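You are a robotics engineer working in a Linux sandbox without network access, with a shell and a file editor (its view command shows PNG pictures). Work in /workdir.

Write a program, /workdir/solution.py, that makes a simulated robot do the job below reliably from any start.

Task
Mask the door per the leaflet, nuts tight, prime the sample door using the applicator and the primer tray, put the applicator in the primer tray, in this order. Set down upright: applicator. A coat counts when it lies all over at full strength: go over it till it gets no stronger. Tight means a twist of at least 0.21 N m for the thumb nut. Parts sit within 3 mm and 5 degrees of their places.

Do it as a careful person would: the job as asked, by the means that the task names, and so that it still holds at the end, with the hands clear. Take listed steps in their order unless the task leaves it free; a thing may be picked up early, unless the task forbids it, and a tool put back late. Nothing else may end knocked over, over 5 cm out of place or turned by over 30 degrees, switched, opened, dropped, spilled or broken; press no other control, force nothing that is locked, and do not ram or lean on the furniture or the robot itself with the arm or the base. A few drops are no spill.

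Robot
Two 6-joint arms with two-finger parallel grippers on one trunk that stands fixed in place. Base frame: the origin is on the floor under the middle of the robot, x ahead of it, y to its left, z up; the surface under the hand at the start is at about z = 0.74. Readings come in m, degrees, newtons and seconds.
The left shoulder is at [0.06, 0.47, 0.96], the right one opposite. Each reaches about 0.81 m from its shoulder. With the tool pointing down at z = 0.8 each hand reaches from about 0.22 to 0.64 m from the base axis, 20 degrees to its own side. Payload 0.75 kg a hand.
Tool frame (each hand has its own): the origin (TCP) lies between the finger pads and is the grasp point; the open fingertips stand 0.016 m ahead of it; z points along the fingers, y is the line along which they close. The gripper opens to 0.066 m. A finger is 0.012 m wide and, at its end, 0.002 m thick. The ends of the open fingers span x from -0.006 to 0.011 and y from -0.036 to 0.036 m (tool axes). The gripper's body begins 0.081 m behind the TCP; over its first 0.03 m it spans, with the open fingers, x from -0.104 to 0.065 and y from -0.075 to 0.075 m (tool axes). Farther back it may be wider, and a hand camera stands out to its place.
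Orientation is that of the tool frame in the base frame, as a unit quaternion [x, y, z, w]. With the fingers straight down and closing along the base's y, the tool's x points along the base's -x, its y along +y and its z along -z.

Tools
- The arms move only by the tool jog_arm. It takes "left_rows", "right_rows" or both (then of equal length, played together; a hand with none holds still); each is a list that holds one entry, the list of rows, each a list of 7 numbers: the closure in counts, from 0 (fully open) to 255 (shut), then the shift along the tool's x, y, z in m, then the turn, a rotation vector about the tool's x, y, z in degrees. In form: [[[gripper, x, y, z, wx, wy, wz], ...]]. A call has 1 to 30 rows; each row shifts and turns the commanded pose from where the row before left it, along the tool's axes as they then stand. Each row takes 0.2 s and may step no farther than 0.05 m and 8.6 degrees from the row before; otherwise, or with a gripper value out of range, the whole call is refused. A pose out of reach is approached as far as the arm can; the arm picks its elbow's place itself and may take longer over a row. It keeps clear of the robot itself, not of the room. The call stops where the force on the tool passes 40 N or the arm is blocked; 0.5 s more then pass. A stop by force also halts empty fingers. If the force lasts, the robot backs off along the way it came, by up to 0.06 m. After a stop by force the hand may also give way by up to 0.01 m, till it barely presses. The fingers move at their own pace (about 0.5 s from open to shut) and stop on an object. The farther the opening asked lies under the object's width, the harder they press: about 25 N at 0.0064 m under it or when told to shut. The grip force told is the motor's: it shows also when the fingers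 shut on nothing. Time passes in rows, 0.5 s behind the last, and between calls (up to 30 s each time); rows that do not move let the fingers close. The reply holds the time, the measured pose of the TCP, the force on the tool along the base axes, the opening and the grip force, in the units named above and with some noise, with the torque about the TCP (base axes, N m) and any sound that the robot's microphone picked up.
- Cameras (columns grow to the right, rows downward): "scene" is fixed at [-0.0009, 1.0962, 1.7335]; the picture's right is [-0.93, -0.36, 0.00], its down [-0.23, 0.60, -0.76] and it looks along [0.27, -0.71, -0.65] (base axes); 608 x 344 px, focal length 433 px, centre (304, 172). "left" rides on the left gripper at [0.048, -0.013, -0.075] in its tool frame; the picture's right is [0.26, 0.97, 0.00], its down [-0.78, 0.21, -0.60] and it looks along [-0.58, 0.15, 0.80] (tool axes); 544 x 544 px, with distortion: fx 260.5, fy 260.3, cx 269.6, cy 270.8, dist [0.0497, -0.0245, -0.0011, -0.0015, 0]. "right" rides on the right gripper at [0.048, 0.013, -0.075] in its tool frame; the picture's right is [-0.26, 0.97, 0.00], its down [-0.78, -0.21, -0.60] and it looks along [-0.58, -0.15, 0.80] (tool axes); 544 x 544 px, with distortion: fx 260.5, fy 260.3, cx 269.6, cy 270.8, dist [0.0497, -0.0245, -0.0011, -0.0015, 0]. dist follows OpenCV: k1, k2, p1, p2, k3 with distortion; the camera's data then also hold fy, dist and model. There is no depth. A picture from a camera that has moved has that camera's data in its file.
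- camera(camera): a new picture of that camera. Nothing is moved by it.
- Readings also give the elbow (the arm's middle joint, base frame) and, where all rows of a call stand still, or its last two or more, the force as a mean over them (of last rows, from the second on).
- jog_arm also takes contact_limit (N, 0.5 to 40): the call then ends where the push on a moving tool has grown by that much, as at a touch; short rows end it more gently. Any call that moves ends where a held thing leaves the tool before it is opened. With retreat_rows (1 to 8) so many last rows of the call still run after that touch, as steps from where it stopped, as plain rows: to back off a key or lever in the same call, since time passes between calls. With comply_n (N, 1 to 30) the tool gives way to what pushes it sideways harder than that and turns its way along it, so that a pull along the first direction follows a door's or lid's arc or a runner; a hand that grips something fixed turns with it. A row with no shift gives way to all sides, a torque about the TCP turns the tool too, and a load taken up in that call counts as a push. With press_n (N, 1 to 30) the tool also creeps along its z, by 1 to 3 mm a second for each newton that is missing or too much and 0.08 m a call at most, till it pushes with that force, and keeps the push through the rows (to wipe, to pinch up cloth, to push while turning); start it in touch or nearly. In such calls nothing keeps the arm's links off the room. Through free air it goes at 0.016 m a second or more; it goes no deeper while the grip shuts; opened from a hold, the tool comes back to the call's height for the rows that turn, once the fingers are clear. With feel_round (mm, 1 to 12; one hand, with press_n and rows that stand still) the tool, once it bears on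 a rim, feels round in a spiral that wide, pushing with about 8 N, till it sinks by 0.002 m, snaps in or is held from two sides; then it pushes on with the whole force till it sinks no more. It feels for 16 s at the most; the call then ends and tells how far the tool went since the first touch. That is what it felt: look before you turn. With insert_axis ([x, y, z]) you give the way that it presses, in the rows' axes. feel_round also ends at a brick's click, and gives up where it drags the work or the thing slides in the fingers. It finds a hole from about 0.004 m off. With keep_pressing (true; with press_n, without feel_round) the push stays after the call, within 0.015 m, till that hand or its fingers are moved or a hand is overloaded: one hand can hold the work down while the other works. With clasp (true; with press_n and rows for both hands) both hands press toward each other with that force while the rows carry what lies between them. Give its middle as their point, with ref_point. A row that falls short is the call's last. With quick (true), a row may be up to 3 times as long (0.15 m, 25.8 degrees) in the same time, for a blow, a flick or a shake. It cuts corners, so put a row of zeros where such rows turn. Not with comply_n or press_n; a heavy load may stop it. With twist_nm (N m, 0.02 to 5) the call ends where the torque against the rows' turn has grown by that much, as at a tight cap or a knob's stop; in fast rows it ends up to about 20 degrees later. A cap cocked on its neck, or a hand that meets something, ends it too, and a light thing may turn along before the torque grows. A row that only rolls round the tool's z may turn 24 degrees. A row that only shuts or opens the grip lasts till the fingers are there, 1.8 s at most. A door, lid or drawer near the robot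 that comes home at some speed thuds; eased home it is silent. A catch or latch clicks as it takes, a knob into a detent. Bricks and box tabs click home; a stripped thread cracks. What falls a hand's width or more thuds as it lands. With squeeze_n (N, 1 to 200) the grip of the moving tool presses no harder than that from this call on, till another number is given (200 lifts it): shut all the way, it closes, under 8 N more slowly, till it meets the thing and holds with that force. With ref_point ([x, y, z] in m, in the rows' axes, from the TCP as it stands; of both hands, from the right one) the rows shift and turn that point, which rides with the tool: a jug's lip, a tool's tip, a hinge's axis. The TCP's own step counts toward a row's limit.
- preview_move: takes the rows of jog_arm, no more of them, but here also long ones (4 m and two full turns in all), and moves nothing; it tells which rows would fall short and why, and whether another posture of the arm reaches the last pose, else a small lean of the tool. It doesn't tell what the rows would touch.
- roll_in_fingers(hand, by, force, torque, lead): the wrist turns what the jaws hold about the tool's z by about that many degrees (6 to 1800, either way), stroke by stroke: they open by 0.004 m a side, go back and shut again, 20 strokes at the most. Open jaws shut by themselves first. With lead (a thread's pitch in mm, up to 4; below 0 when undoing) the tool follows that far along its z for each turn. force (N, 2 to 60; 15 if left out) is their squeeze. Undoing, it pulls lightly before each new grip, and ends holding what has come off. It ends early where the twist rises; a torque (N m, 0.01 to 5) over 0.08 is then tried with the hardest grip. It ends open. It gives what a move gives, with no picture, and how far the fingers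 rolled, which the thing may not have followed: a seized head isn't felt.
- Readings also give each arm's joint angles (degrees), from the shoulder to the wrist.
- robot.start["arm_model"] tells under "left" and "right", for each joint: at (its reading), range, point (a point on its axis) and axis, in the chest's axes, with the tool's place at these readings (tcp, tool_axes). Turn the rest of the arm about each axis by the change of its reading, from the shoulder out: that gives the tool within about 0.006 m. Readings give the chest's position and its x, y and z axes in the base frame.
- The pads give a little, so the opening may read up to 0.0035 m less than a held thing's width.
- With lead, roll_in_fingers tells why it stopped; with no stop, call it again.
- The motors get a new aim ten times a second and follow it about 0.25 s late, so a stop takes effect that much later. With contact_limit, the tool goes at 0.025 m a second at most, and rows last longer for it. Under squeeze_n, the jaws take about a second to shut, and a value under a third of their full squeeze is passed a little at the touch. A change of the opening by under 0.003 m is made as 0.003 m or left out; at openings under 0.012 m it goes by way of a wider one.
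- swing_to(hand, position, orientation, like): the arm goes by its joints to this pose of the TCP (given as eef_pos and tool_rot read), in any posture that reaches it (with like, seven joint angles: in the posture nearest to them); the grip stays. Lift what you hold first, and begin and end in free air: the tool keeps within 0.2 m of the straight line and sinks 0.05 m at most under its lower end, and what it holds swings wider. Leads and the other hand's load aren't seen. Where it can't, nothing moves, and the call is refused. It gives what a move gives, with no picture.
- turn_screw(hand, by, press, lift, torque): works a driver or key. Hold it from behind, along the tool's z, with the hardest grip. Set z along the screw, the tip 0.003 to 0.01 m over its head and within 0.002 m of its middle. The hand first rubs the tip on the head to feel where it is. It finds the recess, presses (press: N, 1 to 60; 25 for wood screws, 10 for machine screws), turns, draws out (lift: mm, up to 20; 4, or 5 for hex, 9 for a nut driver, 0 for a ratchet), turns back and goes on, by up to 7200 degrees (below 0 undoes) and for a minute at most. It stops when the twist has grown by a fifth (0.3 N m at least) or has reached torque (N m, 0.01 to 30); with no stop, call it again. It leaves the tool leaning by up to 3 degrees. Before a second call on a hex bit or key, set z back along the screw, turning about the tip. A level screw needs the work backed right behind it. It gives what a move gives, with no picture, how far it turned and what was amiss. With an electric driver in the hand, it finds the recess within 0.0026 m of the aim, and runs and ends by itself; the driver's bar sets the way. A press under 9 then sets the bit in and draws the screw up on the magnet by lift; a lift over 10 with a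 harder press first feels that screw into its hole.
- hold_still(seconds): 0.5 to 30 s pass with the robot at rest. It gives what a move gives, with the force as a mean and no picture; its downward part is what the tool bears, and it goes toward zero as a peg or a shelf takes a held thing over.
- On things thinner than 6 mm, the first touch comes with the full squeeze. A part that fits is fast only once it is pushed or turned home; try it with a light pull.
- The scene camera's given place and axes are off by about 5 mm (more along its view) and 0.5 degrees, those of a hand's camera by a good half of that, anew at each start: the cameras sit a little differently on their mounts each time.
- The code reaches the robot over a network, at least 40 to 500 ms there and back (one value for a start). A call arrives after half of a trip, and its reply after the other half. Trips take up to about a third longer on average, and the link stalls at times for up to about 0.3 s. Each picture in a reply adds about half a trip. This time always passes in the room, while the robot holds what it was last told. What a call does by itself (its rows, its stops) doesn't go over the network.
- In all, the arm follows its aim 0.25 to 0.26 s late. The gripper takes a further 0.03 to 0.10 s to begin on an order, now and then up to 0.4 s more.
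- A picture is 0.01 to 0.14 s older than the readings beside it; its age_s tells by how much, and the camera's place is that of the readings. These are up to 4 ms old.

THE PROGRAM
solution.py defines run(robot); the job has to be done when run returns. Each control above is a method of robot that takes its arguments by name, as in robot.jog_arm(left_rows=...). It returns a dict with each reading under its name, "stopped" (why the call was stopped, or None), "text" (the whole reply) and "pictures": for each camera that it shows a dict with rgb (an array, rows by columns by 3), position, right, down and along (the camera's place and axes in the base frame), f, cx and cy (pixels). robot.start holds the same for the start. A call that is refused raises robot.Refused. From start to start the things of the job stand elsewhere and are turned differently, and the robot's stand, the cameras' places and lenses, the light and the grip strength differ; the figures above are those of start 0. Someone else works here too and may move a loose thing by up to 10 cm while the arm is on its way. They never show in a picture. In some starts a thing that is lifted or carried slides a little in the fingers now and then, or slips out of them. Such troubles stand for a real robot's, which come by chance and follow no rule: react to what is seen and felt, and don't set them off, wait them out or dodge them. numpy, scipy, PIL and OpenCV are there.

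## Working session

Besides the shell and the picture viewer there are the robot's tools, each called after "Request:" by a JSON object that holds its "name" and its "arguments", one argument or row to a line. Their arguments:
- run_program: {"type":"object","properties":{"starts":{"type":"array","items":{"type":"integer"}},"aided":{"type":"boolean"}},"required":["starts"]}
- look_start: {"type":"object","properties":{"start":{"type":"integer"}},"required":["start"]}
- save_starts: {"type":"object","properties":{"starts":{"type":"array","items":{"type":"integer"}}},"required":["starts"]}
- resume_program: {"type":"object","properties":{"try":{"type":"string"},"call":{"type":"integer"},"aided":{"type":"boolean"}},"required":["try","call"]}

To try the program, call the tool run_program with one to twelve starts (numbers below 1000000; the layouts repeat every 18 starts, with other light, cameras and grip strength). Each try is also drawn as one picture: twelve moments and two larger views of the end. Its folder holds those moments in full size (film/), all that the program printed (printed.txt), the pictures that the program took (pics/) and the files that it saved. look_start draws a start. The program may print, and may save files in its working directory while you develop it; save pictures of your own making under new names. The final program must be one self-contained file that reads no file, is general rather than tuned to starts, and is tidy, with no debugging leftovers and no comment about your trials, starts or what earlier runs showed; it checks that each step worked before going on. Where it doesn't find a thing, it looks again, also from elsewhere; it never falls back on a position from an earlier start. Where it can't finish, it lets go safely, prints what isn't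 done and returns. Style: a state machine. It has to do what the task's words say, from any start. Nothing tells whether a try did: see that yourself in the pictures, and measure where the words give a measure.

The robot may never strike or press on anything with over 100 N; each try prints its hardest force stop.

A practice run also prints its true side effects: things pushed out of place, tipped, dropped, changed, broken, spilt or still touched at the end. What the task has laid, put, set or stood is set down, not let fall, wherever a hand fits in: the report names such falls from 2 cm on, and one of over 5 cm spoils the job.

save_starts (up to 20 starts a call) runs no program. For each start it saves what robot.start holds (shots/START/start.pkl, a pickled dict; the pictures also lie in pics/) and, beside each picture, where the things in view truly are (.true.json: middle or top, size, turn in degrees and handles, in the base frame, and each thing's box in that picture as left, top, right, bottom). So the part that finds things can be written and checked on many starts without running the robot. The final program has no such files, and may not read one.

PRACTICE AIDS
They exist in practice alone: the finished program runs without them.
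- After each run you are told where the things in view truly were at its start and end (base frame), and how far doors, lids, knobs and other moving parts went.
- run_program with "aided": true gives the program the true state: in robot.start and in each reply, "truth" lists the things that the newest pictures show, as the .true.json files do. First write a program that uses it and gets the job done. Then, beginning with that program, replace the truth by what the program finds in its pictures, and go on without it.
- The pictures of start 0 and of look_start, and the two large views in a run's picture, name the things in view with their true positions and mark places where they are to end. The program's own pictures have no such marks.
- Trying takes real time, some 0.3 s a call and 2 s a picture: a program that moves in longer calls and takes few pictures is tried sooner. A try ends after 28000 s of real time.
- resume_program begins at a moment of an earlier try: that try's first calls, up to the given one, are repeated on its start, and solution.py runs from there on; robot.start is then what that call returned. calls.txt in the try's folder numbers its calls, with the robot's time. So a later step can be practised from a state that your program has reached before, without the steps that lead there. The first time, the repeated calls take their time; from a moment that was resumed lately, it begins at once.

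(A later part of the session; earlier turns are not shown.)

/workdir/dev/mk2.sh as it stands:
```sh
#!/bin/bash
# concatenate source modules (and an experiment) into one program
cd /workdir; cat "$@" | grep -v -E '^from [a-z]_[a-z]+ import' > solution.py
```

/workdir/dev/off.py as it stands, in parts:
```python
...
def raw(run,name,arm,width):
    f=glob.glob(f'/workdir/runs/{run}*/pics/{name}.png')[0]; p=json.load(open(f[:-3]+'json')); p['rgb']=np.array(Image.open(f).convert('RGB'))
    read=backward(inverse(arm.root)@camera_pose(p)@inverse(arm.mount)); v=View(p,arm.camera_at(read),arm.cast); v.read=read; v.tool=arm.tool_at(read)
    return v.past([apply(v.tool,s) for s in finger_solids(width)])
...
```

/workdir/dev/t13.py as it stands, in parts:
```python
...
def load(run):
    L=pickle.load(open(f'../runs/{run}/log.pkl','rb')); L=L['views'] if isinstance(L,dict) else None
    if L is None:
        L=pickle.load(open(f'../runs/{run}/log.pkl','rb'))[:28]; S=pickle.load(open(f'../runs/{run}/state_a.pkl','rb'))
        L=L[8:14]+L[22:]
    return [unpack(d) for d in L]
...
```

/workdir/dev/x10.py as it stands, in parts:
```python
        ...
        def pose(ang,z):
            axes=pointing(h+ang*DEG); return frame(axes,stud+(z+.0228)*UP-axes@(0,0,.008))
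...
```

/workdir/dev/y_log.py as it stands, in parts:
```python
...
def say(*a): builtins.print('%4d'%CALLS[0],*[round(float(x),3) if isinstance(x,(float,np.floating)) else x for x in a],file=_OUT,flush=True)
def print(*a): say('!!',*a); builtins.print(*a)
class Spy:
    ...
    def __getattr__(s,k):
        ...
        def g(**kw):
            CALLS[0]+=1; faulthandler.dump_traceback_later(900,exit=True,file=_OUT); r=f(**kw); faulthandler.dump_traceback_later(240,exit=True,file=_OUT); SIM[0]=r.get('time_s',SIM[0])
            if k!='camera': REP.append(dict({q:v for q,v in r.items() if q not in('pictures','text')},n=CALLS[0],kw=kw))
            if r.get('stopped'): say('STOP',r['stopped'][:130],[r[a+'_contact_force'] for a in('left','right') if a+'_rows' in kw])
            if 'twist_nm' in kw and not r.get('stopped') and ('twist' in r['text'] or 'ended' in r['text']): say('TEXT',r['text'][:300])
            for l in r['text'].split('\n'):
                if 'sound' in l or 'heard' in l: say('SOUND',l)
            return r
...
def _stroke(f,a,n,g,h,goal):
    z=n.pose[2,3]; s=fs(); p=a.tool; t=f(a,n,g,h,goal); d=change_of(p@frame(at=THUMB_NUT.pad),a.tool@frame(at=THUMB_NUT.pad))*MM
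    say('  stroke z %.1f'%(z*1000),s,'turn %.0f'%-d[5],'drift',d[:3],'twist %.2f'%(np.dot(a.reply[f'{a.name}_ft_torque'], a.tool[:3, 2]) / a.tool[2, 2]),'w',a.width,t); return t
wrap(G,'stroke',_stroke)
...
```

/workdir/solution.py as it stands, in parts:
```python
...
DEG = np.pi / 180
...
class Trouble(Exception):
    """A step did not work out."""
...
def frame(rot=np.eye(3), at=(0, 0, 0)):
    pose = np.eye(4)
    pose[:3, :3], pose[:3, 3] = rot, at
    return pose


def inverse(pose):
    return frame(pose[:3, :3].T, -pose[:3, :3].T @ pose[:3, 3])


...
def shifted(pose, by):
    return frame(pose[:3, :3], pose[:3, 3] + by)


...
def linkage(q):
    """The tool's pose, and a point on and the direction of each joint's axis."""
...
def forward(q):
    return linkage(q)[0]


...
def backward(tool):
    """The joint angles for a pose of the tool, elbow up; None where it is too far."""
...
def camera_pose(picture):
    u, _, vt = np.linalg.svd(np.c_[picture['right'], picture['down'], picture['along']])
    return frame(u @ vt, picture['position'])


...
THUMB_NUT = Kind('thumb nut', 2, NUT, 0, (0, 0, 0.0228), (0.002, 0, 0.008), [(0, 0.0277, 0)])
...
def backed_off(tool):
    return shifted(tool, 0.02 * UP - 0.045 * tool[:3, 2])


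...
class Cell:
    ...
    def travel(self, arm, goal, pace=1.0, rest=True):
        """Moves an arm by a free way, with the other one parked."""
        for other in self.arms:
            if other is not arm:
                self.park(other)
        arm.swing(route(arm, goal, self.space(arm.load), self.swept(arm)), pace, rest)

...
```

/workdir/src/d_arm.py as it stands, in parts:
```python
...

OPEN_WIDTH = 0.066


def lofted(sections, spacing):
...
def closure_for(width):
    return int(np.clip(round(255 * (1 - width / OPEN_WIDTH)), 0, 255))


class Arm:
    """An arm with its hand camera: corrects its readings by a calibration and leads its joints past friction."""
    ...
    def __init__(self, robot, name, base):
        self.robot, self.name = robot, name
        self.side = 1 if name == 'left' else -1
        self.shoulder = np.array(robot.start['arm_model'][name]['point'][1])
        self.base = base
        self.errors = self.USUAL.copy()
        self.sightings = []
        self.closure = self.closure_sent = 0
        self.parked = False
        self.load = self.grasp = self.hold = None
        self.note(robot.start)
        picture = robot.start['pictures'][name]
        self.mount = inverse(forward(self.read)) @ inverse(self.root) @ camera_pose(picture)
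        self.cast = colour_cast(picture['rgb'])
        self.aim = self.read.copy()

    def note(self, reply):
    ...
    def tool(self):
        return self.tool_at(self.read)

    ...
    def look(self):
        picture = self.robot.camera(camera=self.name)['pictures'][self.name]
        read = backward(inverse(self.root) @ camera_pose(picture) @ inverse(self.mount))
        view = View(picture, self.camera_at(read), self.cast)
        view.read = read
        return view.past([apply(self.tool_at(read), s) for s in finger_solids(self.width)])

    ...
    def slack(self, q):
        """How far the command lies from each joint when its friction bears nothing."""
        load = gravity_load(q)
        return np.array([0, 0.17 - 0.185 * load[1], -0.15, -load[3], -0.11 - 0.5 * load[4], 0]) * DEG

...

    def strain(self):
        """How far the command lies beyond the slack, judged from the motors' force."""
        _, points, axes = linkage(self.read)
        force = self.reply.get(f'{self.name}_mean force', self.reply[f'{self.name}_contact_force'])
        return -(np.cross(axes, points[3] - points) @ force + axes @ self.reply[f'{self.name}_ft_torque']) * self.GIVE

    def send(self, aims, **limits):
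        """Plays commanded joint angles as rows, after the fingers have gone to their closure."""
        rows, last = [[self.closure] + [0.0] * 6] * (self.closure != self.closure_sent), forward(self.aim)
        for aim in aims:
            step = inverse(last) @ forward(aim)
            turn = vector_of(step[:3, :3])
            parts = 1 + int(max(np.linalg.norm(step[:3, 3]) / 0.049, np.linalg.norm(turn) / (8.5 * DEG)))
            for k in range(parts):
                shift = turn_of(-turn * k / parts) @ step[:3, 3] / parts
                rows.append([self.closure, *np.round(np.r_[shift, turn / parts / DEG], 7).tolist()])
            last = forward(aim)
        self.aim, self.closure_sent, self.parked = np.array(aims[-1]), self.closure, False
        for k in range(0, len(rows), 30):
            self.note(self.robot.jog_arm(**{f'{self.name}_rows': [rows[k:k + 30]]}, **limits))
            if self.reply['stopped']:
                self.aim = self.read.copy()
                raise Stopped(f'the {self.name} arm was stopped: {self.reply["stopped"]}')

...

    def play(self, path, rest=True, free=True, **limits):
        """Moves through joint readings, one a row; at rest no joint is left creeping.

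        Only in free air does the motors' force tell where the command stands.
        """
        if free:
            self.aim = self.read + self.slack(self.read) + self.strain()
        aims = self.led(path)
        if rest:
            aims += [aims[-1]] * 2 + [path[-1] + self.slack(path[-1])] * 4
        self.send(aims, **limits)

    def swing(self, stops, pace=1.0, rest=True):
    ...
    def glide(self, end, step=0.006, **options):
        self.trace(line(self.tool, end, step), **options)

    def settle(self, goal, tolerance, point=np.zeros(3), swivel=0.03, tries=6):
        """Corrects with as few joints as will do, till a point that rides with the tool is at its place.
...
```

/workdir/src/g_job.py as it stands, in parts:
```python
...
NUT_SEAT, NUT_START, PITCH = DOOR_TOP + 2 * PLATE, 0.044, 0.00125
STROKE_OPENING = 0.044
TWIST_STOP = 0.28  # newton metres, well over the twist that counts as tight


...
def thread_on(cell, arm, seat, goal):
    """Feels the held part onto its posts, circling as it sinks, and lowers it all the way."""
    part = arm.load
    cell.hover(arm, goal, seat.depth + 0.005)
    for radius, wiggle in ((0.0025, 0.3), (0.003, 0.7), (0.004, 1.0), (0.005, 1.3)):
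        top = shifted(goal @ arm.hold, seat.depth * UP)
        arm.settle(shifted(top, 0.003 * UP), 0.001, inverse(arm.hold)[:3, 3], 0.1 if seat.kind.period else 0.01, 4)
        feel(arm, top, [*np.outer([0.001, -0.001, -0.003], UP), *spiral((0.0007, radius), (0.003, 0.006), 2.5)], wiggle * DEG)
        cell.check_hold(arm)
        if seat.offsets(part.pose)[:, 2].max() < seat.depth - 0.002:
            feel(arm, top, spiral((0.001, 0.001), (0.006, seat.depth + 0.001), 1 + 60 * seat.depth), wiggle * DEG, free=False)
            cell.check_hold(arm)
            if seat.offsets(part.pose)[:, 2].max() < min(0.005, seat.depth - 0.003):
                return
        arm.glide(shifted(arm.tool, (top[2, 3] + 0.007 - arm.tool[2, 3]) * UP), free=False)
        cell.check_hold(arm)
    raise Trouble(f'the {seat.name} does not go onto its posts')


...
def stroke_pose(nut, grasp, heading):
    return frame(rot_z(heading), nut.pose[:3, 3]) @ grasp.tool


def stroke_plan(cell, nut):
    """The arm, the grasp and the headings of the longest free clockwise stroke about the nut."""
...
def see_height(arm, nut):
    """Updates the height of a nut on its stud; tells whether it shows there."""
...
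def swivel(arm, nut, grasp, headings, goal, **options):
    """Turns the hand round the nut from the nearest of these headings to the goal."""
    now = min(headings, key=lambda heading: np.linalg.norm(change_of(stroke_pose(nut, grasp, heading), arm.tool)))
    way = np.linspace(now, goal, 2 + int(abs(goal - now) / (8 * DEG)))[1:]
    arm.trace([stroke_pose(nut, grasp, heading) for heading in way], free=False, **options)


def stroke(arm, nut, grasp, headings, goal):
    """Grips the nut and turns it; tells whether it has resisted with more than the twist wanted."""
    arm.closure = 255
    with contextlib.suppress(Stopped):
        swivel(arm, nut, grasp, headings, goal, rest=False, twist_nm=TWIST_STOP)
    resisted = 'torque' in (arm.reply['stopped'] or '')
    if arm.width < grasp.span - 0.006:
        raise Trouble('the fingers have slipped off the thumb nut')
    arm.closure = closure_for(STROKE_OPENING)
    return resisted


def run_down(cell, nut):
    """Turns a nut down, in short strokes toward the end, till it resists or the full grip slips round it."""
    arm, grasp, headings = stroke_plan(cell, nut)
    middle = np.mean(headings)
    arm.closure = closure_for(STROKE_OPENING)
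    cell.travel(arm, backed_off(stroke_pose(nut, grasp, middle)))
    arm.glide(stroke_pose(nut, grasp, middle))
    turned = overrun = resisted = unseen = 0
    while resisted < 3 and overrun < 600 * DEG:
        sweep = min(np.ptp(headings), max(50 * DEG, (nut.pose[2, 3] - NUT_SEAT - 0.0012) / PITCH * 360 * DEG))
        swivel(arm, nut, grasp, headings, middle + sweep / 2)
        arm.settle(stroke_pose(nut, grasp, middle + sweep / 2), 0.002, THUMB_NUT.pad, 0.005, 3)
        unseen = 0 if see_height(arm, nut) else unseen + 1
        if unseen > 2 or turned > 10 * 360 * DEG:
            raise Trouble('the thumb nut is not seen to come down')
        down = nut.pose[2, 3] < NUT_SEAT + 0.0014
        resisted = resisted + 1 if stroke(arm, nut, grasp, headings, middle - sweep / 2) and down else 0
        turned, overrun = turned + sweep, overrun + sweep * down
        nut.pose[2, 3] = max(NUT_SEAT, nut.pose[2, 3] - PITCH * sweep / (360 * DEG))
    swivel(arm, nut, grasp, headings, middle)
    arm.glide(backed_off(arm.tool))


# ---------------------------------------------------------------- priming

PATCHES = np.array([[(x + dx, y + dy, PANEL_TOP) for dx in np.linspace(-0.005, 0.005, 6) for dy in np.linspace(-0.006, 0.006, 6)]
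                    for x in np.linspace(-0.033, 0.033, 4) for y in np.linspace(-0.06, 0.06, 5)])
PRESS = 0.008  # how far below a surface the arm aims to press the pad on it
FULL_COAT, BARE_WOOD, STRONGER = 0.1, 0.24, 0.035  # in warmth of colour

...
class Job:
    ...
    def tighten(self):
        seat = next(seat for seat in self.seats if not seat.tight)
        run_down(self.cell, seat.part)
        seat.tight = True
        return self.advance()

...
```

```bash
cd /workdir; cat runs/017_start15/out.txt | cut -c1-220; tail -22 runs/016_start15/out.txt | cut -c1-260; for r in 023_start0 023_start15; do grep -E "stroke|twist|STOP" runs/$r/out.txt | tail -42 | cut -c1-150; done
```

```text
squeeze 10 8.4 0.027 [-0.36, -0.03, 0.06] ([0.287, 0.08, 0.79], 55.0, 0)
   cmd 3 turned -2.4 None tq [-0.27, -0.23, 0.11]  []
   cmd 6 turned -5.1 None tq [-0.17, -0.02, 0.22]  []
   cmd 9 turned -8.2 None tq [-0.16, 0.03, 0.25] ([0.287, 0.08, 0.79], 55.0, 0) []
   cmd 12 turned -11.5 None tq [0.27, 0.3, 0.13]  []
   cmd 16 turned -15.6 None tq [-0.4, -0.09, 0.13] ([0.287, 0.08, 0.79], 55.0, 0) []
   cmd 24 turned -23.2 None tq [0.29, 0.22, 0.21]  []
   cmd 40 turned -39.1 None tq [-0.05, -0.03, 0.25] ([0.287, 0.08, 0.79], 55.0, 0) []
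  open [0.29, 0.09, 0.0] ([0.287, 0.08, 0.79], 55.0, 0)
squeeze 18 15.3 0.027 [-0.22, -0.36, -0.01] ([0.287, 0.08, 0.79], 55.0, 0)
   cmd 3 turned -2.1 None tq [-0.25, -0.21, 0.18]  []
   cmd 6 turned -5.2 None tq [-0.32, -0.05, 0.31]  []
   cmd 9 turned -8.4 None tq [-0.31, 0.03, 0.3] ([0.287, 0.08, 0.79], 55.0, 0) []
   cmd 12 turned -11.2 None tq [-0.18, -0.02, 0.23]  []
   cmd 16 turned -15.6 None tq [0.13, 0.28, 0.15] ([0.287, 0.08, 0.79], 55.0, 0) []
   cmd 24 turned -23.0 None tq [-0.38, 0.04, 0.31]  []
   cmd 40 turned -39.0 None tq [0.44, 0.22, 0.29] ([0.287, 0.08, 0.79], 55.0, 0) []
  open [0.36, 0.13, -0.03] ([0.287, 0.08, 0.79], 55.0, 0)
squeeze 200 33.1 0.027 [0.2, -0.07, 0.0] ([0.287, 0.08, 0.79], 55.0, 0)
   cmd 3 turned -1.0 None tq [0.17, 0.04, 0.58]  []
   cmd 6 turned -4.5 None tq [-0.14, -0.1, 0.46]  []
   cmd 9 turned -7.7 None tq [0.14, 0.06, 0.45] ([0.287, 0.08, 0.79], 54.0, 0) []
   cmd 12 turned -10.6 None tq [-0.11, 0.06, 0.32]  []
   cmd 16 turned -15.1 None tq [-0.48, 0.0, 0.22] ([0.287, 0.08, 0.79], 54.0, 0) []
   cmd 24 turned -22.3 None tq [-0.3, -0.03, 0.5]  []
   cmd 40 turned -38.5 None tq [0.43, 0.19, 0.36] ([0.287, 0.08, 0.79], 53.0, 0) []
  open [0.29, 0.11, -0.03] ([0.287, 0.08, 0.79], 53.0, 0)
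saved u at call 344
   w 0.026 33.3 turned -209.719 stop None tq [-0.45, -0.36, 0.0] F [0.2, -3.0, 2.4] w 0.026 []
8 seen z 2.39 37 miss [ 0.17 -0.43  0.4  -0.09  0.42  0.43]
   truth ([0.287, 0.08, 0.792], -149.0, 0)
   w 0.026 33.0 turned -209.946 stop None tq [0.2, 0.34, 0.1] F [5.9, -11.5, 3.3] w 0.026 []
9 seen z 1.28 37 miss [-0.06  0.04  0.41  0.55  0.34 -0.21]
   truth ([0.287, 0.08, 0.791], 1.0, 0)
   w 0.026 33.6 turned -209.538 stop None tq [-0.06, 0.09, 0.02] F [7.3, -13.9, -7.3] w 0.026 []
10 seen z 0.83 38 miss [ 0.08 -0.15 -0.34  0.51 -0.33 -0.56]
   truth ([0.287, 0.08, 0.791], 151.0, 0)
   w 0.026 33.2 turned -101.375 stop stopped in row 14 (left hand): the torque grew by the amount asked; the commanded pose is now the measured one tq [0.29, 0.09, -0.29] F [1.0, -1.9, 1.4] w 0.026 []
   hold [0.3, -0.01, -0.23] [1.46, -2.73, 1.48]
saved t at call 290
11 seen z 0.88 36 miss [ 0.72  0.43  0.11  0.07 -0.18 -0.07]
   truth ([0.287, 0.08, 0.79], 55.0, 0)
   w 0.026 32.8 turned -7.643 stop stopped in row 3 (left hand): the torque grew by the amount asked; the commanded pose is now the measured one tq [-0.31, -0.22, -0.37] F [-5.7, 9.1, 0.8] w 0.026 []
   hold [-0.42, -0.3, -0.26] [-5.2, 8.73, 0.0]
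12 seen z 0.76 38 miss [ 0.29 -0.14  0.07  0.48  0.08  1.4 ]
   truth ([0.287, 0.08, 0.79], 54.0, 0)
   w 0.026 33.6 turned -9.738 stop stopped in row 3 (left hand): the torque grew by the amount asked; the commanded pose is now the measured one tq [0.28, 0.13, -0.35] F [1.5, -1.6, 1.4] w 0.026 []
   hold [0.13, -0.04, -0.28] [1.12, -1.68, 1.56]
end ([0.287, 0.08, 0.79], 54.0, 0)
saved u at call 309
 334   strokes right 42 65 15
 338   twists [] height 44.201 [-0.14  0.03] 41 0.79 -1.00
 356   twists [-0.23 -0.16 -0.19 -0.15 -0.18 -0.09 -0.18] height 43.106 [-0.    0.32] 43 0.83 -1.00
 371   twists [-0.13 -0.05 -0.12 -0.11 -0.18 -0.14 -0.14] height 41.944 [0.46 0.52] 44 0.85 -1.00
 386   twists [-0.13 -0.12 -0.1  -0.12 -0.12 -0.14 -0.25] height 40.567 [0.25 0.46] 42 0.81 -1.00
 403   twists [-0.05 -0.13 -0.2  -0.23 -0.11 -0.2  -0.13] height 39.332 [0.57 0.99] 45 0.87 -1.00
 421   twists [-0.13 -0.11 -0.15 -0.19 -0.18 -0.15 -0.18] height 37.939 [0.68 1.18] 44 0.85 -1.00
 441   twists [-0.08 -0.32 -0.11 -0.25 -0.24 -0.13 -0.08] height 36.84 [0.72 1.32] 46 0.88 -1.00
 458   twists [-0.25  0.07  0.13  0.17  0.19  0.19  0.18] height 36.533 [0.63 0.96] 47 0.90 -1.00
 475   twists [0.17 0.14 0.21 0.22 0.19 0.23 0.28] height 36.54 [0.72 1.01] 43 0.83 -1.00
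 478   strokes right 0 159 -51
 483   twists [0.27] height 44.136 [-0.02  0.69] 41 0.98 -1.00
 490   twists [0.1  0.14] height 42.773 [0.2 0.7] 40 0.93 -1.00
 498   twists [0.07 0.14] height 41.59 [0.22 0.67] 39 0.95 -1.00
 507   twists [0.04 0.04] height 40.081 [0.16 0.56] 39 0.93 -1.00
 515   twists [0.05 0.11] height 38.75 [0.17 0.53] 40 0.93 -1.00
 523   twists [0.   0.06] height 37.12 [0.15 0.77] 40 0.93 -1.00
 534   twists [0.38 0.43] height 36.623 [-0.04  0.76] 38 0.88 -1.00
 541   twists [0.45 0.43] height 36.712 [0.29 0.53] 40 0.93 -1.00
 159 STOP stopped in row 17 (right hand): the force on the tool passed its limit at 40 N (the readin [[-9.0, -13.8, -0.2]]
 236   strokes left 7 44 -126
 244   twists [] height 43.947 [0.68 0.19] 39 0.89 -1.00
 249   twists [ 0.07 -0.03] height 43.102 [0.39 0.18] 42 0.98 -1.00
 254   twists [0.05 0.01] height 41.787 [0.34 0.26] 39 0.93 -1.00
 262   twists [0.07 0.03] height 40.341 [0.45 0.55] 40 0.93 -1.00
 271   twists [0.01 0.02] height 39.963 [0.37 0.12] 41 0.95 -1.00
 280   twists [0.05 0.04] height 38.367 [0.48 0.11] 40 0.91 -1.00
 286   twists [-0.03 -0.02] height 37.16 [0.49 0.4 ] 39 0.91 -1.00
 291   twists [0.52 0.6 ] height 36.579 [0.33 0.44] 40 0.91 -1.00
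 298   twists [0.56 0.59] height 36.357 [0.76 0.42] 40 0.91 -1.00
 304   twists [0.25 0.41] height 36.421 [0.62 0.31] 37 0.90 -1.00
 307   strokes left 0 45 -165
 312   twists [0.34] height 44.343 [-0.12  0.29] 36 0.86 -1.00
 320   twists [ 0.04 -0.03] height 43.517 [-0.06  0.1 ] 39 0.91 -1.00
 328   twists [0.12 0.15] height 42.249 [0.13 0.23] 38 0.90 -1.00
 335   twists [0.14 0.09] height 40.74 [-0.1   0.11] 37 0.86 -1.00
 342   twists [-0.03  0.12] height 39.195 [-0.04  0.16] 37 0.86 -1.00
 349   twists [0.13 0.12] height 37.452 [0.04 0.23] 37 0.93 -1.00
 357   twists [-0.01  0.32] height 36.564 [-0.06  0.12] 35 0.81 -1.00
 358 STOP stopped in row 20 (left hand): the force on the tool passed its limit at 48 N (the reading [[-0.8, 2.4, 3.9]]
 377   strokes left 0 45 -165
 382   twists [] height 36.335 [-0.13  0.34] 35 0.83 -1.00
 390   twists [0.27 0.31] height 36.332 [-0.03  0.44] 36 0.84 -1.00
 398   twists [0.63 0.54] height 36.39 [0.06 0.45] 36 0.90 -1.00
```

```bash
cd /workdir; cp -r src dev/src_v2; python3 - <<'E'
import re
def sub(path,a,b):
    s=open(path).read(); assert s.count(a)==1,(path,a,s.count(a)); open(path,'w').write(s.replace(a,b))
d='src/d_arm.py'
sub(d,"OPEN_WIDTH = 0.066\n","OPEN_WIDTH = 0.066\nCAMERA_PLACE = np.array([0.0482, -0.0128, -0.0746])  # in the left tool's frame; the right one is its mirror image\n")
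sub(d,"""        self.mount = inverse(forward(self.read)) @ inverse(self.root) @ camera_pose(picture)
""","""        tool, camera = self.root @ forward(self.read), camera_pose(picture)
        self.mount = frame(tool[:3, :3].T @ camera[:3, :3], CAMERA_PLACE * (1, self.side, 1))
        self.camera_offset = (camera - tool @ self.mount)[:3, 3]  # between the pictures' data and the readings
""")
sub(d,"""        read = backward(inverse(self.root) @ camera_pose(picture) @ inverse(self.mount))
""","""        read = backward(inverse(self.root) @ shifted(camera_pose(picture), -self.camera_offset) @ inverse(self.mount))
""")
sub(d,"""    def strain(self):
        \"\"\"How far the command lies beyond the slack, judged from the motors' force.\"\"\"
        _, points, axes = linkage(self.read)
        force = self.reply.get(f'{self.name}_mean force', self.reply[f'{self.name}_contact_force'])
        return -(np.cross(axes, points[3] - points) @ force + axes @ self.reply[f'{self.name}_ft_torque']) * self.GIVE

    def send(self, aims, **limits):""","""    def felt_aim(self):
        \"\"\"Where the command stands, judged from the motors' force.\"\"\"
        _, points, axes = linkage(self.read)
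        force = self.reply.get(f'{self.name}_mean force', self.reply[f'{self.name}_contact_force'])
        strain = np.cross(axes, points[3] - points) @ force + axes @ self.reply[f'{self.name}_ft_torque']
        return self.read + self.slack(self.read) - strain * self.GIVE

    def send(self, aims):""")
sub(d,"[rows[k:k + 30]]}, **limits))","[rows[k:k + 30]]}))")
sub(d,"                self.aim = self.read.copy()\n                raise","                self.aim = self.felt_aim()\n                raise")
sub(d,"def play(self, path, rest=True, free=True, **limits):","def play(self, path, rest=True, free=True):")
sub(d,"            self.aim = self.read + self.slack(self.read) + self.strain()\n","            self.aim = self.felt_aim()\n")
sub(d,"        self.send(aims, **limits)\n","        self.send(aims)\n")
g='src/g_job.py'
sub(g,"TWIST_STOP = 0.28  # newton metres, well over the twist that counts as tight\n","TIGHT = 0.21  # newton metres\n")
sub(g,"for radius, wiggle in ((0.0025, 0.3), (0.003, 0.7), (0.004, 1.0), (0.005, 1.3)):","for radius, wiggle in ((0.0012, 0.2), (0.0025, 0.5), (0.003, 0.7), (0.004, 1.0), (0.005, 1.3)):")
s=open(g).read()
a=s.index("def stroke(arm"); b=s.index("# ---------------------------------------------------------------- priming")
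s=s[:a]+'''def stroke(arm, nut, grasp, headings, goal):
    """Grips the nut and turns it; gives the twist that the wrist is left with, or None if the turn was stopped."""
    arm.closure = 255
    with contextlib.suppress(Stopped):
        swivel(arm, nut, grasp, headings, goal, rest=False)
    if arm.width < grasp.span - 0.006:
        raise Trouble('the fingers have slipped off the thumb nut')
    arm.closure, axis = closure_for(STROKE_OPENING), arm.tool[:3, 2]
    return None if arm.reply['stopped'] else np.dot(arm.reply[f'{arm.name}_ft_torque'], axis) / axis[2]


def run_down(cell, nut):
    """Turns a nut down, in short strokes toward the end, till the full grip slips round it.

    Gives the twist of the hardest strokes beyond that of the strokes in which the nut ran free.
    """
    arm, grasp, headings = stroke_plan(cell, nut)
    middle = np.mean(headings)
    arm.closure = closure_for(STROKE_OPENING)
    cell.travel(arm, backed_off(stroke_pose(nut, grasp, middle)))
    arm.glide(stroke_pose(nut, grasp, middle))
    free, near = [0.1], [0.0] * 4
    turned = overrun = twist = unseen = 0
    while twist < TIGHT and overrun < 1500 * DEG:
        sweep = min(np.ptp(headings), max(50 * DEG, (nut.pose[2, 3] - NUT_SEAT - 0.0012) / PITCH * 360 * DEG))
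        swivel(arm, nut, grasp, headings, middle + sweep / 2)
        arm.settle(stroke_pose(nut, grasp, middle + sweep / 2), 0.002, THUMB_NUT.pad, 0.005, 3)
        unseen = 0 if see_height(arm, nut) else unseen + 1
        if unseen > 2 or turned - overrun > 10 * 360 * DEG:
            raise Trouble('the thumb nut is not seen to come down')
        gap, felt = nut.pose[2, 3] - NUT_SEAT, stroke(arm, nut, grasp, headings, middle - sweep / 2)
        if felt is not None:
            (near if gap < 0.0025 else free).append(felt)
        twist = sorted(near)[-4] - np.median(free) if len(near) >= 8 else 0
        turned, overrun = turned + sweep, overrun + sweep * (gap < 0.0018)
        nut.pose[2, 3] = max(NUT_SEAT, nut.pose[2, 3] - PITCH * sweep / (360 * DEG))
    swivel(arm, nut, grasp, headings, middle)
    arm.glide(backed_off(arm.tool))
    return twist


'''+s[b:]
s=s.replace("    free, near = [0.1], [0.0] * 4\n","    free, near = [0.1], []\n").replace("sorted(near)[-4] - np.median(free) if len(near) >= 8 else 0","sorted(near)[-4] - np.median(free) if len(near) >= 4 else 0")
s=s.replace("FULL_COAT, BARE_WOOD, STRONGER = 0.1, 0.24, 0.035","FULL_COAT, BARE_WOOD, STRONGER = 0.125, 0.24, 0.035")
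s=s.replace("        run_down(self.cell, seat.part)\n","        twist = run_down(self.cell, seat.part)\n        print(f'the {seat.name} is down and resists with {twist:.2f} N m')\n")
open(g,'w').write(s)
y='dev/y_log.py'
s=open(y).read()
s=s.replace("""'twist %.2f'%(np.dot(a.reply[f'{a.name}_ft_torque'], a.tool[:3, 2]) / a.tool[2, 2]),'w',a.width,t); return t""","""'twist',t,'w',a.width); return t""")
s=s.replace("""            if 'twist_nm' in kw and not r.get('stopped') and ('twist' in r['text'] or 'ended' in r['text']): say('TEXT',r['text'][:300])\n""","")
open(y,'w').write(s)
E
grep -n "strain()" src/*.py dev/y_log.py; sed -i 's/read=backward(inverse(arm.root)@camera_pose(p)@inverse(arm.mount))/read=backward(inverse(arm.root)@shifted(camera_pose(p),-arm.camera_offset)@inverse(arm.mount))/' dev/off.py; dev/mk2.sh src/[a-g]_*.py dev/y_log.py; python3 -c "
import solution,pickle,glob
from solution import *
class R: pass
for f in sorted(glob.glob('/workdir/shots/*/start.pkl'))[:20]:
    r=R(); r.start=pickle.load(open(f,'rb')); print(f.split('/')[-2],[Arm(r,n,np.eye(4)).camera_offset*1000 for n in('left','right')],file=None) if 0 else builtins.print(f.split('/')[-2],[Arm(r,n,np.eye(4)).camera_offset*1000 for n in('left','right')])
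"; rm -f out.txt
```

```text
0 [array([ 0.95, -0.64,  0.71]), array([ 0.59,  0.56, -0.05])]
1 [array([ 1.17, -0.64,  0.81]), array([0.2 , 0.37, 0.06])]
10 [array([0.95, 0.11, 0.27]), array([-0.05,  0.52, -0.1 ])]
11 [array([ 0.5 , -0.79,  0.8 ]), array([ 0.9 ,  0.08, -0.24])]
12 [array([-0.48, -1.11,  0.76]), array([ 0.47, -0.31, -0.33])]
13 [array([-0.3 ,  0.89,  0.94]), array([-0.8 ,  0.16, -0.21])]
14 [array([-1.09,  0.48,  0.18]), array([-0.63,  0.04,  0.11])]
15 [array([0.47, 0.91, 0.66]), array([-0.1 ,  0.58,  0.15])]
16 [array([-0.69,  0.76,  0.82]), array([-0.83, -0.  ,  0.12])]
17 [array([ 0.94, -0.8 ,  0.56]), array([ 0.17,  0.74, -0.24])]
2 [array([-1.23, -0.92,  1.06]), array([ 0.4 , -0.63, -0.1 ])]
3 [array([-0.31, -0.9 ,  0.59]), array([ 0.3 , -0.39, -0.01])]
4 [array([0.53, 0.6 , 0.71]), array([-0.38,  0.46, -0.14])]
5 [array([0.7 , 0.65, 0.73]), array([-0.6 ,  0.71,  0.03])]
6 [array([ 0.53, -0.78,  0.91]), array([ 0.57,  0.17, -0.06])]
7 [array([-0.97,  0.01,  0.4 ]), array([-0.53, -0.22, -0.31])]
8 [array([-0.1 , -1.33,  1.13]), array([ 0.64, -0.09, -0.06])]
9 [array([-0.23,  0.86,  0.57]), array([-0.72, -0.15,  0.02])]
```

Request:
{"name": "run_program", "arguments": {
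  "starts": [2,3,4,5,6,7,9,10,11,12,13,14]
}}

```text
start 2: the program crashed; ended at 138 s after 63 calls; force stops 0; side effects: none; picture: runs/025_start2/film.png
truly, at the start (base frame, m): end shield middle [0.425, 0.319, 0.75], turned -92.0 degrees; side shield middle [0.384, 0.418, 0.751], turned -1.0 degrees; end shield middle [0.348, -0.057, 0.75], turned -80.0 degrees; side shield middle [0.382, 0.622, 0.751], turned 29.0 degrees; thumb nut middle [0.386, -0.304, 0.754], turned -116.0 degrees; thumb nut middle [0.668, -0.171, 0.754], turned -67.0 degrees; applicator middle [0.28, -0.173, 0.769], turned 23.0 degrees; sample door middle [0.395, 0.13, 0.761], turned -90.0 degrees; primer tray middle [0.485, -0.185, 0.749], turned -90.0 degrees; mask tray top [0.485, -0.185, 0.744], turned -90.0 degrees; leaflet middle [0.689, 0.13, 0.873], turned -95.0 degrees
truly, at the end (base frame, m): end shield middle [0.425, 0.319, 0.75], turned -92.0 degrees; side shield middle [0.384, 0.418, 0.751], turned -1.0 degrees; end shield middle [0.348, -0.057, 0.75], turned -80.0 degrees; side shield middle [0.382, 0.622, 0.751], turned 29.0 degrees; thumb nut middle [0.386, -0.304, 0.754], turned -116.0 degrees; thumb nut middle [0.668, -0.171, 0.754], turned -67.0 degrees; applicator middle [0.28, -0.173, 0.769], turned 23.0 degrees; sample door middle [0.395, 0.13, 0.761], turned -90.0 degrees; primer tray middle [0.485, -0.185, 0.749], turned -90.0 degrees; mask tray top [0.485, -0.185, 0.744], turned -90.0 degrees

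start 3: the program ran to its end; ended at 1400 s after 523 calls; force stops 0; side effects: none; picture: runs/025_start3/film.png
truly, at the start (base frame, m): end shield middle [0.561, 0.269, 0.75], turned 95.0 degrees; side shield middle [0.525, 0.371, 0.751], turned 0.0 degrees; end shield middle [0.495, -0.115, 0.75], turned -90.0 degrees; side shield middle [0.464, 0.571, 0.751], turned 27.0 degrees; thumb nut middle [0.433, -0.403, 0.754], turned 98.0 degrees; thumb nut middle [0.469, -0.203, 0.754], turned -98.0 degrees; applicator middle [0.51, -0.443, 0.769], turned -83.0 degrees; sample door middle [0.495, 0.08, 0.761], turned -90.0 degrees; primer tray middle [0.712, -0.198, 0.749], turned 102.0 degrees; mask tray top [0.712, -0.198, 0.744], turned 102.0 degrees
truly, at the end (base frame, m): end shield middle [0.494, 0.18, 0.781], turned 90.0 degrees; side shield middle [0.412, 0.081, 0.781], turned 90.0 degrees; end shield middle [0.495, -0.02, 0.781], turned -90.0 degrees; side shield middle [0.579, 0.081, 0.781], turned -90.0 degrees; thumb nut middle [0.387, 0.08, 0.79], turned 78.0 degrees; thumb nut middle [0.603, 0.08, 0.79], turned 57.0 degrees; applicator middle [0.714, -0.195, 0.779], turned 42.0 degrees; sample door middle [0.495, 0.08, 0.761], turned -90.0 degrees; primer tray middle [0.712, -0.198, 0.749], turned 102.0 degrees; mask tray top [0.712, -0.198, 0.744], turned 102.0 degrees
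the far thumb nut is down and resists with 0.23 N m
the near thumb nut is down and resists with 0.24 N m

start 4: the program ran to its end; ended at 1256 s after 458 calls; force stops 0; side effects: none; picture: runs/025_start4/film.png
truly, at the start (base frame, m): end shield middle [0.412, 0.353, 0.75], turned -88.0 degrees; side shield middle [0.575, 0.448, 0.751], turned -3.0 degrees; end shield middle [0.434, -0.033, 0.75], turned -91.0 degrees; side shield middle [0.436, 0.632, 0.751], turned -39.0 degrees; thumb nut middle [0.419, -0.12, 0.754], turned -175.0 degrees; thumb nut middle [0.284, 0.093, 0.754], turned -22.0 degrees; applicator middle [0.448, -0.364, 0.769], turned 130.0 degrees; sample door middle [0.445, 0.13, 0.761], turned -90.0 degrees; primer tray middle [0.458, -0.229, 0.749], turned 174.0 degrees; mask tray top [0.458, -0.229, 0.744], turned 174.0 degrees
truly, at the end (base frame, m): end shield middle [0.445, 0.23, 0.781], turned -90.0 degrees; side shield middle [0.529, 0.13, 0.781], turned -90.0 degrees; end shield middle [0.445, 0.03, 0.781], turned -90.0 degrees; side shield middle [0.362, 0.129, 0.781], turned 90.0 degrees; thumb nut middle [0.337, 0.13, 0.79], turned -126.0 degrees; thumb nut middle [0.553, 0.13, 0.79], turned 52.0 degrees; applicator middle [0.46, -0.226, 0.779], turned -81.0 degrees; sample door middle [0.445, 0.13, 0.761], turned -90.0 degrees; primer tray middle [0.459, -0.229, 0.749], turned 174.0 degrees; mask tray top [0.459, -0.229, 0.744], turned 174.0 degrees
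the far thumb nut is down and resists with 0.45 N m
the near thumb nut is down and resists with 0.25 N m

start 5: the program crashed; ended at 147 s after 63 calls; force stops 0; side effects: none; picture: runs/025_start5/film.png
truly, at the start (base frame, m): end shield middle [0.453, 0.376, 0.75], turned -91.0 degrees; side shield middle [0.464, 0.466, 0.751], turned -3.0 degrees; end shield middle [0.461, -0.054, 0.75], turned -68.0 degrees; side shield middle [0.543, 0.618, 0.751], turned 11.0 degrees; thumb nut middle [0.303, -0.249, 0.754], turned -176.0 degrees; thumb nut middle [0.456, -0.168, 0.754], turned -111.0 degrees; applicator middle [0.29, 0.005, 0.769], turned -81.0 degrees; sample door middle [0.445, 0.18, 0.761], turned -90.0 degrees; primer tray middle [0.421, -0.289, 0.749], turned -142.0 degrees; mask tray top [0.421, -0.289, 0.744], turned -142.0 degrees; leaflet middle [0.752, 0.2, 0.873], turned -80.0 degrees
truly, at the end (base frame, m): end shield middle [0.453, 0.376, 0.75], turned -91.0 degrees; side shield middle [0.464, 0.466, 0.751], turned -3.0 degrees; end shield middle [0.461, -0.054, 0.75], turned -68.0 degrees; side shield middle [0.543, 0.618, 0.751], turned 11.0 degrees; thumb nut middle [0.303, -0.249, 0.754], turned -176.0 degrees; thumb nut middle [0.456, -0.168, 0.754], turned -111.0 degrees; applicator middle [0.29, 0.005, 0.769], turned -81.0 degrees; sample door middle [0.445, 0.18, 0.761], turned -90.0 degrees; primer tray middle [0.421, -0.289, 0.749], turned -142.0 degrees; mask tray top [0.421, -0.289, 0.744], turned -142.0 degrees

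start 6: the program ran to its end; ended at 1333 s after 519 calls; force stops 0; side effects: none; picture: runs/025_start6/film.png
truly, at the start (base frame, m): end shield middle [0.433, 0.186, 0.75], turned -90.0 degrees; side shield middle [0.416, 0.311, 0.751], turned -164.0 degrees; end shield middle [0.489, -0.215, 0.75], turned -92.0 degrees; side shield middle [0.457, 0.487, 0.751], turned -23.0 degrees; thumb nut middle [0.275, -0.035, 0.754], turned -79.0 degrees; thumb nut middle [0.319, -0.178, 0.754], turned 54.0 degrees; applicator middle [0.372, -0.415, 0.769], turned 8.0 degrees; sample door middle [0.445, -0.02, 0.761], turned -90.0 degrees; primer tray middle [0.742, -0.313, 0.749], turned -95.0 degrees; mask tray top [0.742, -0.313, 0.744], turned -95.0 degrees; leaflet middle [0.71, 0.089, 0.873], turned -81.0 degrees
truly, at the end (base frame, m): end shield middle [0.445, 0.08, 0.781], turned -90.0 degrees; side shield middle [0.529, -0.02, 0.781], turned -90.0 degrees; end shield middle [0.444, -0.121, 0.781], turned -90.0 degrees; side shield middle [0.362, -0.021, 0.781], turned 90.0 degrees; thumb nut middle [0.337, -0.02, 0.79], turned 119.0 degrees; thumb nut middle [0.553, -0.02, 0.79], turned -69.0 degrees; applicator middle [0.749, -0.309, 0.779], turned -61.0 degrees; sample door middle [0.445, -0.02, 0.761], turned -90.0 degrees; primer tray middle [0.742, -0.313, 0.749], turned -95.0 degrees; mask tray top [0.742, -0.313, 0.744], turned -95.0 degrees
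the far thumb nut is down and resists with 0.17 N m
the near thumb nut is down and resists with 0.34 N m

start 7: the program ran to its end; ended at 1220 s after 460 calls; force stops 1, the hardest at 40 N; side effects: none; picture: runs/025_start7/film.png
truly, at the start (base frame, m): end shield middle [0.483, 0.262, 0.75], turned -91.0 degrees; side shield middle [0.49, 0.371, 0.751], turned -5.0 degrees; end shield middle [0.44, -0.104, 0.75], turned -90.0 degrees; side shield middle [0.498, 0.532, 0.751], turned -8.0 degrees; thumb nut middle [0.372, -0.303, 0.754], turned -108.0 degrees; thumb nut middle [0.312, -0.275, 0.754], turned 54.0 degrees; applicator middle [0.452, -0.185, 0.769], turned -6.0 degrees; sample door middle [0.445, 0.08, 0.761], turned -90.0 degrees; primer tray middle [0.551, -0.314, 0.749], turned -115.0 degrees; mask tray top [0.551, -0.314, 0.744], turned -115.0 degrees
truly, at the end (base frame, m): end shield middle [0.444, 0.18, 0.781], turned -90.0 degrees; side shield middle [0.528, 0.08, 0.781], turned -90.0 degrees; end shield middle [0.444, -0.021, 0.781], turned -90.0 degrees; side shield middle [0.361, 0.079, 0.781], turned 90.0 degrees; thumb nut middle [0.553, 0.08, 0.79], turned -48.0 degrees; thumb nut middle [0.337, 0.08, 0.79], turned -56.0 degrees; applicator middle [0.552, -0.314, 0.779], turned 79.0 degrees; sample door middle [0.445, 0.08, 0.761], turned -90.0 degrees; primer tray middle [0.551, -0.314, 0.749], turned -115.0 degrees; mask tray top [0.551, -0.314, 0.744], turned -115.0 degrees
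mount: the thumb nut is not where it was
the far thumb nut is down and resists with 0.41 N m
the near thumb nut is down and resists with 0.27 N m

start 9: the program ran to its end; ended at 1243 s after 442 calls; force stops 1, the hardest at 40 N; side effects: none; picture: runs/025_start9/film.png
truly, at the start (base frame, m): end shield middle [0.472, 0.288, 0.75], turned -107.0 degrees; side shield middle [0.558, 0.403, 0.751], turned 0.0 degrees; end shield middle [0.294, -0.251, 0.75], turned -179.0 degrees; side shield middle [0.456, 0.522, 0.751], turned 1.0 degrees; thumb nut middle [0.373, -0.22, 0.754], turned 160.0 degrees; thumb nut middle [0.429, -0.242, 0.754], turned -79.0 degrees; applicator middle [0.394, -0.119, 0.769], turned 72.0 degrees; sample door middle [0.445, 0.08, 0.761], turned -90.0 degrees; primer tray middle [0.536, -0.306, 0.749], turned 73.0 degrees; mask tray top [0.536, -0.306, 0.744], turned 73.0 degrees; leaflet middle [0.751, 0.02, 0.873], turned -85.0 degrees
truly, at the end (base frame, m): end shield middle [0.444, 0.18, 0.781], turned -90.0 degrees; side shield middle [0.528, 0.079, 0.781], turned -90.0 degrees; end shield middle [0.445, -0.02, 0.781], turned -90.0 degrees; side shield middle [0.362, 0.079, 0.781], turned 90.0 degrees; thumb nut middle [0.337, 0.08, 0.79], turned 25.0 degrees; thumb nut middle [0.553, 0.08, 0.79], turned -166.0 degrees; applicator middle [0.537, -0.304, 0.779], turned 88.0 degrees; sample door middle [0.445, 0.08, 0.761], turned -90.0 degrees; primer tray middle [0.536, -0.306, 0.749], turned 73.0 degrees; mask tray top [0.536, -0.306, 0.744], turned 73.0 degrees
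the far thumb nut is down and resists with 0.34 N m
the near thumb nut is down and resists with 0.22 N m

start 10: the program ran to its end; ended at 1403 s after 495 calls; force stops 0; side effects: none; picture: runs/025_start10/film.png
truly, at the start (base frame, m): end shield middle [0.384, 0.292, 0.75], turned -90.0 degrees; side shield middle [0.464, 0.385, 0.751], turned -1.0 degrees; end shield middle [0.422, -0.128, 0.75], turned -89.0 degrees; side shield middle [0.457, 0.527, 0.751], turned -22.0 degrees; thumb nut middle [0.31, -0.056, 0.754], turned 17.0 degrees; thumb nut middle [0.601, -0.228, 0.754], turned -94.0 degrees; applicator middle [0.318, -0.241, 0.769], turned 140.0 degrees; sample door middle [0.445, 0.08, 0.761], turned -90.0 degrees; primer tray middle [0.508, -0.232, 0.749], turned 93.0 degrees; mask tray top [0.508, -0.232, 0.744], turned 93.0 degrees
truly, at the end (base frame, m): end shield middle [0.445, 0.18, 0.781], turned -90.0 degrees; side shield middle [0.529, 0.08, 0.781], turned -90.0 degrees; end shield middle [0.444, -0.02, 0.781], turned -90.0 degrees; side shield middle [0.361, 0.08, 0.781], turned 90.0 degrees; thumb nut middle [0.553, 0.08, 0.79], turned 63.0 degrees; thumb nut middle [0.337, 0.08, 0.79], turned -118.0 degrees; applicator middle [0.51, -0.231, 0.779], turned 91.0 degrees; sample door middle [0.445, 0.08, 0.761], turned -90.0 degrees; primer tray middle [0.508, -0.232, 0.749], turned 93.0 degrees; mask tray top [0.508, -0.232, 0.744], turned 93.0 degrees
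the far thumb nut is down and resists with 0.22 N m
the near thumb nut is down and resists with 0.26 N m

start 11: the program crashed; ended at 145 s after 63 calls; force stops 0; side effects: none; picture: runs/025_start11/film.png
truly, at the start (base frame, m): end shield middle [0.5, 0.224, 0.75], turned -97.0 degrees; side shield middle [0.552, 0.328, 0.751], turned 2.0 degrees; end shield middle [0.461, -0.17, 0.75], turned -101.0 degrees; side shield middle [0.584, 0.53, 0.751], turned -2.0 degrees; thumb nut middle [0.603, -0.262, 0.754], turned 112.0 degrees; thumb nut middle [0.607, -0.382, 0.754], turned 3.0 degrees; applicator middle [0.362, -0.284, 0.769], turned -123.0 degrees; sample door middle [0.495, 0.03, 0.761], turned -90.0 degrees; primer tray middle [0.489, -0.316, 0.749], turned 88.0 degrees; mask tray top [0.489, -0.316, 0.744], turned 88.0 degrees
truly, at the end (base frame, m): end shield middle [0.5, 0.224, 0.75], turned -97.0 degrees; side shield middle [0.552, 0.328, 0.751], turned 2.0 degrees; end shield middle [0.461, -0.17, 0.75], turned -101.0 degrees; side shield middle [0.584, 0.53, 0.751], turned -2.0 degrees; thumb nut middle [0.603, -0.262, 0.754], turned 112.0 degrees; thumb nut middle [0.607, -0.382, 0.754], turned 3.0 degrees; applicator middle [0.362, -0.284, 0.769], turned -123.0 degrees; sample door middle [0.495, 0.03, 0.761], turned -90.0 degrees; primer tray middle [0.489, -0.316, 0.749], turned 88.0 degrees; mask tray top [0.489, -0.316, 0.744], turned 88.0 degrees

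start 12: the program crashed; ended at 131 s after 63 calls; force stops 0; side effects: none; picture: runs/025_start12/film.png
truly, at the start (base frame, m): end shield middle [0.459, 0.318, 0.75], turned -94.0 degrees; side shield middle [0.477, 0.415, 0.751], turned 4.0 degrees; end shield middle [0.448, -0.094, 0.75], turned -90.0 degrees; side shield middle [0.496, 0.605, 0.751], turned 50.0 degrees; thumb nut middle [0.274, 0.035, 0.754], turned -19.0 degrees; thumb nut middle [0.327, -0.023, 0.754], turned -165.0 degrees; applicator middle [0.352, -0.206, 0.769], turned 38.0 degrees; sample door middle [0.445, 0.13, 0.761], turned -90.0 degrees; primer tray middle [0.431, -0.313, 0.749], turned 91.0 degrees; mask tray top [0.431, -0.313, 0.744], turned 91.0 degrees
truly, at the end (base frame, m): end shield middle [0.459, 0.318, 0.75], turned -94.0 degrees; side shield middle [0.477, 0.415, 0.751], turned 4.0 degrees; end shield middle [0.448, -0.094, 0.75], turned -90.0 degrees; side shield middle [0.496, 0.605, 0.751], turned 50.0 degrees; thumb nut middle [0.274, 0.035, 0.754], turned -19.0 degrees; thumb nut middle [0.327, -0.023, 0.754], turned -165.0 degrees; applicator middle [0.352, -0.206, 0.769], turned 38.0 degrees; sample door middle [0.445, 0.13, 0.761], turned -90.0 degrees; primer tray middle [0.431, -0.313, 0.749], turned 91.0 degrees; mask tray top [0.431, -0.313, 0.744], turned 91.0 degrees

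start 13: the program ran to its end; ended at 1541 s after 540 calls; force stops 1, the hardest at 40 N; side effects: none; picture: runs/025_start13/film.png
truly, at the start (base frame, m): end shield middle [0.434, 0.273, 0.75], turned 81.0 degrees; side shield middle [0.414, 0.38, 0.751], turned -2.0 degrees; end shield middle [0.428, -0.134, 0.75], turned -96.0 degrees; side shield middle [0.403, 0.553, 0.751], turned -34.0 degrees; thumb nut middle [0.27, -0.325, 0.754], turned 170.0 degrees; thumb nut middle [0.534, -0.212, 0.754], turned -130.0 degrees; applicator middle [0.544, -0.316, 0.769], turned 135.0 degrees; sample door middle [0.445, 0.08, 0.761], turned -90.0 degrees; primer tray middle [0.407, -0.361, 0.749], turned 106.0 degrees; mask tray top [0.407, -0.361, 0.744], turned 106.0 degrees; leaflet middle [0.715, 0.092, 0.873], turned -81.0 degrees
truly, at the end (base frame, m): end shield middle [0.445, 0.179, 0.781], turned 90.0 degrees; side shield middle [0.362, 0.079, 0.781], turned 90.0 degrees; end shield middle [0.446, -0.02, 0.781], turned -90.0 degrees; side shield middle [0.529, 0.08, 0.781], turned -90.0 degrees; thumb nut middle [0.337, 0.08, 0.79], turned 13.0 degrees; thumb nut middle [0.553, 0.08, 0.79], turned -120.0 degrees; applicator middle [0.41, -0.359, 0.779], turned 104.0 degrees; sample door middle [0.445, 0.08, 0.761], turned -90.0 degrees; primer tray middle [0.407, -0.361, 0.749], turned 106.0 degrees; mask tray top [0.407, -0.361, 0.744], turned 106.0 degrees
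the far thumb nut is down and resists with 0.16 N m
the near thumb nut is down and resists with 0.24 N m
stow: the applicator has met something on its way down

start 14: the program ran to its end; ended at 1589 s after 586 calls; force stops 0; side effects: none; picture: runs/025_start14/film.png
truly, at the start (base frame, m): end shield middle [0.415, 0.309, 0.75], turned -88.0 degrees; side shield middle [0.423, 0.408, 0.751], turned 2.0 degrees; end shield middle [0.506, -0.125, 0.75], turned -93.0 degrees; side shield middle [0.477, 0.595, 0.751], turned -57.0 degrees; thumb nut middle [0.467, -0.269, 0.754], turned 73.0 degrees; thumb nut middle [0.472, -0.359, 0.754], turned 159.0 degrees; applicator middle [0.308, -0.162, 0.769], turned -87.0 degrees; sample door middle [0.445, 0.13, 0.761], turned -90.0 degrees; primer tray middle [0.625, -0.27, 0.749], turned -79.0 degrees; mask tray top [0.625, -0.27, 0.744], turned -79.0 degrees
truly, at the end (base frame, m): end shield middle [0.446, 0.229, 0.781], turned -90.0 degrees; side shield middle [0.362, 0.129, 0.781], turned 90.0 degrees; end shield middle [0.445, 0.03, 0.781], turned -90.0 degrees; side shield middle [0.529, 0.129, 0.781], turned -90.0 degrees; thumb nut middle [0.553, 0.13, 0.79], turned 67.0 degrees; thumb nut middle [0.337, 0.13, 0.79], turned 77.0 degrees; applicator middle [0.628, -0.27, 0.779], turned 161.0 degrees; sample door middle [0.445, 0.13, 0.761], turned -90.0 degrees; primer tray middle [0.625, -0.27, 0.749], turned -79.0 degrees; mask tray top [0.625, -0.27, 0.744], turned -79.0 degrees
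mount: the left arm was stopped: stopped in row 5 (left hand): the held thing left the tool; the commanded pose is now the measured one
the far thumb nut is down and resists with 0.16 N m
the near thumb nut is down and resists with 0.23 N m
```

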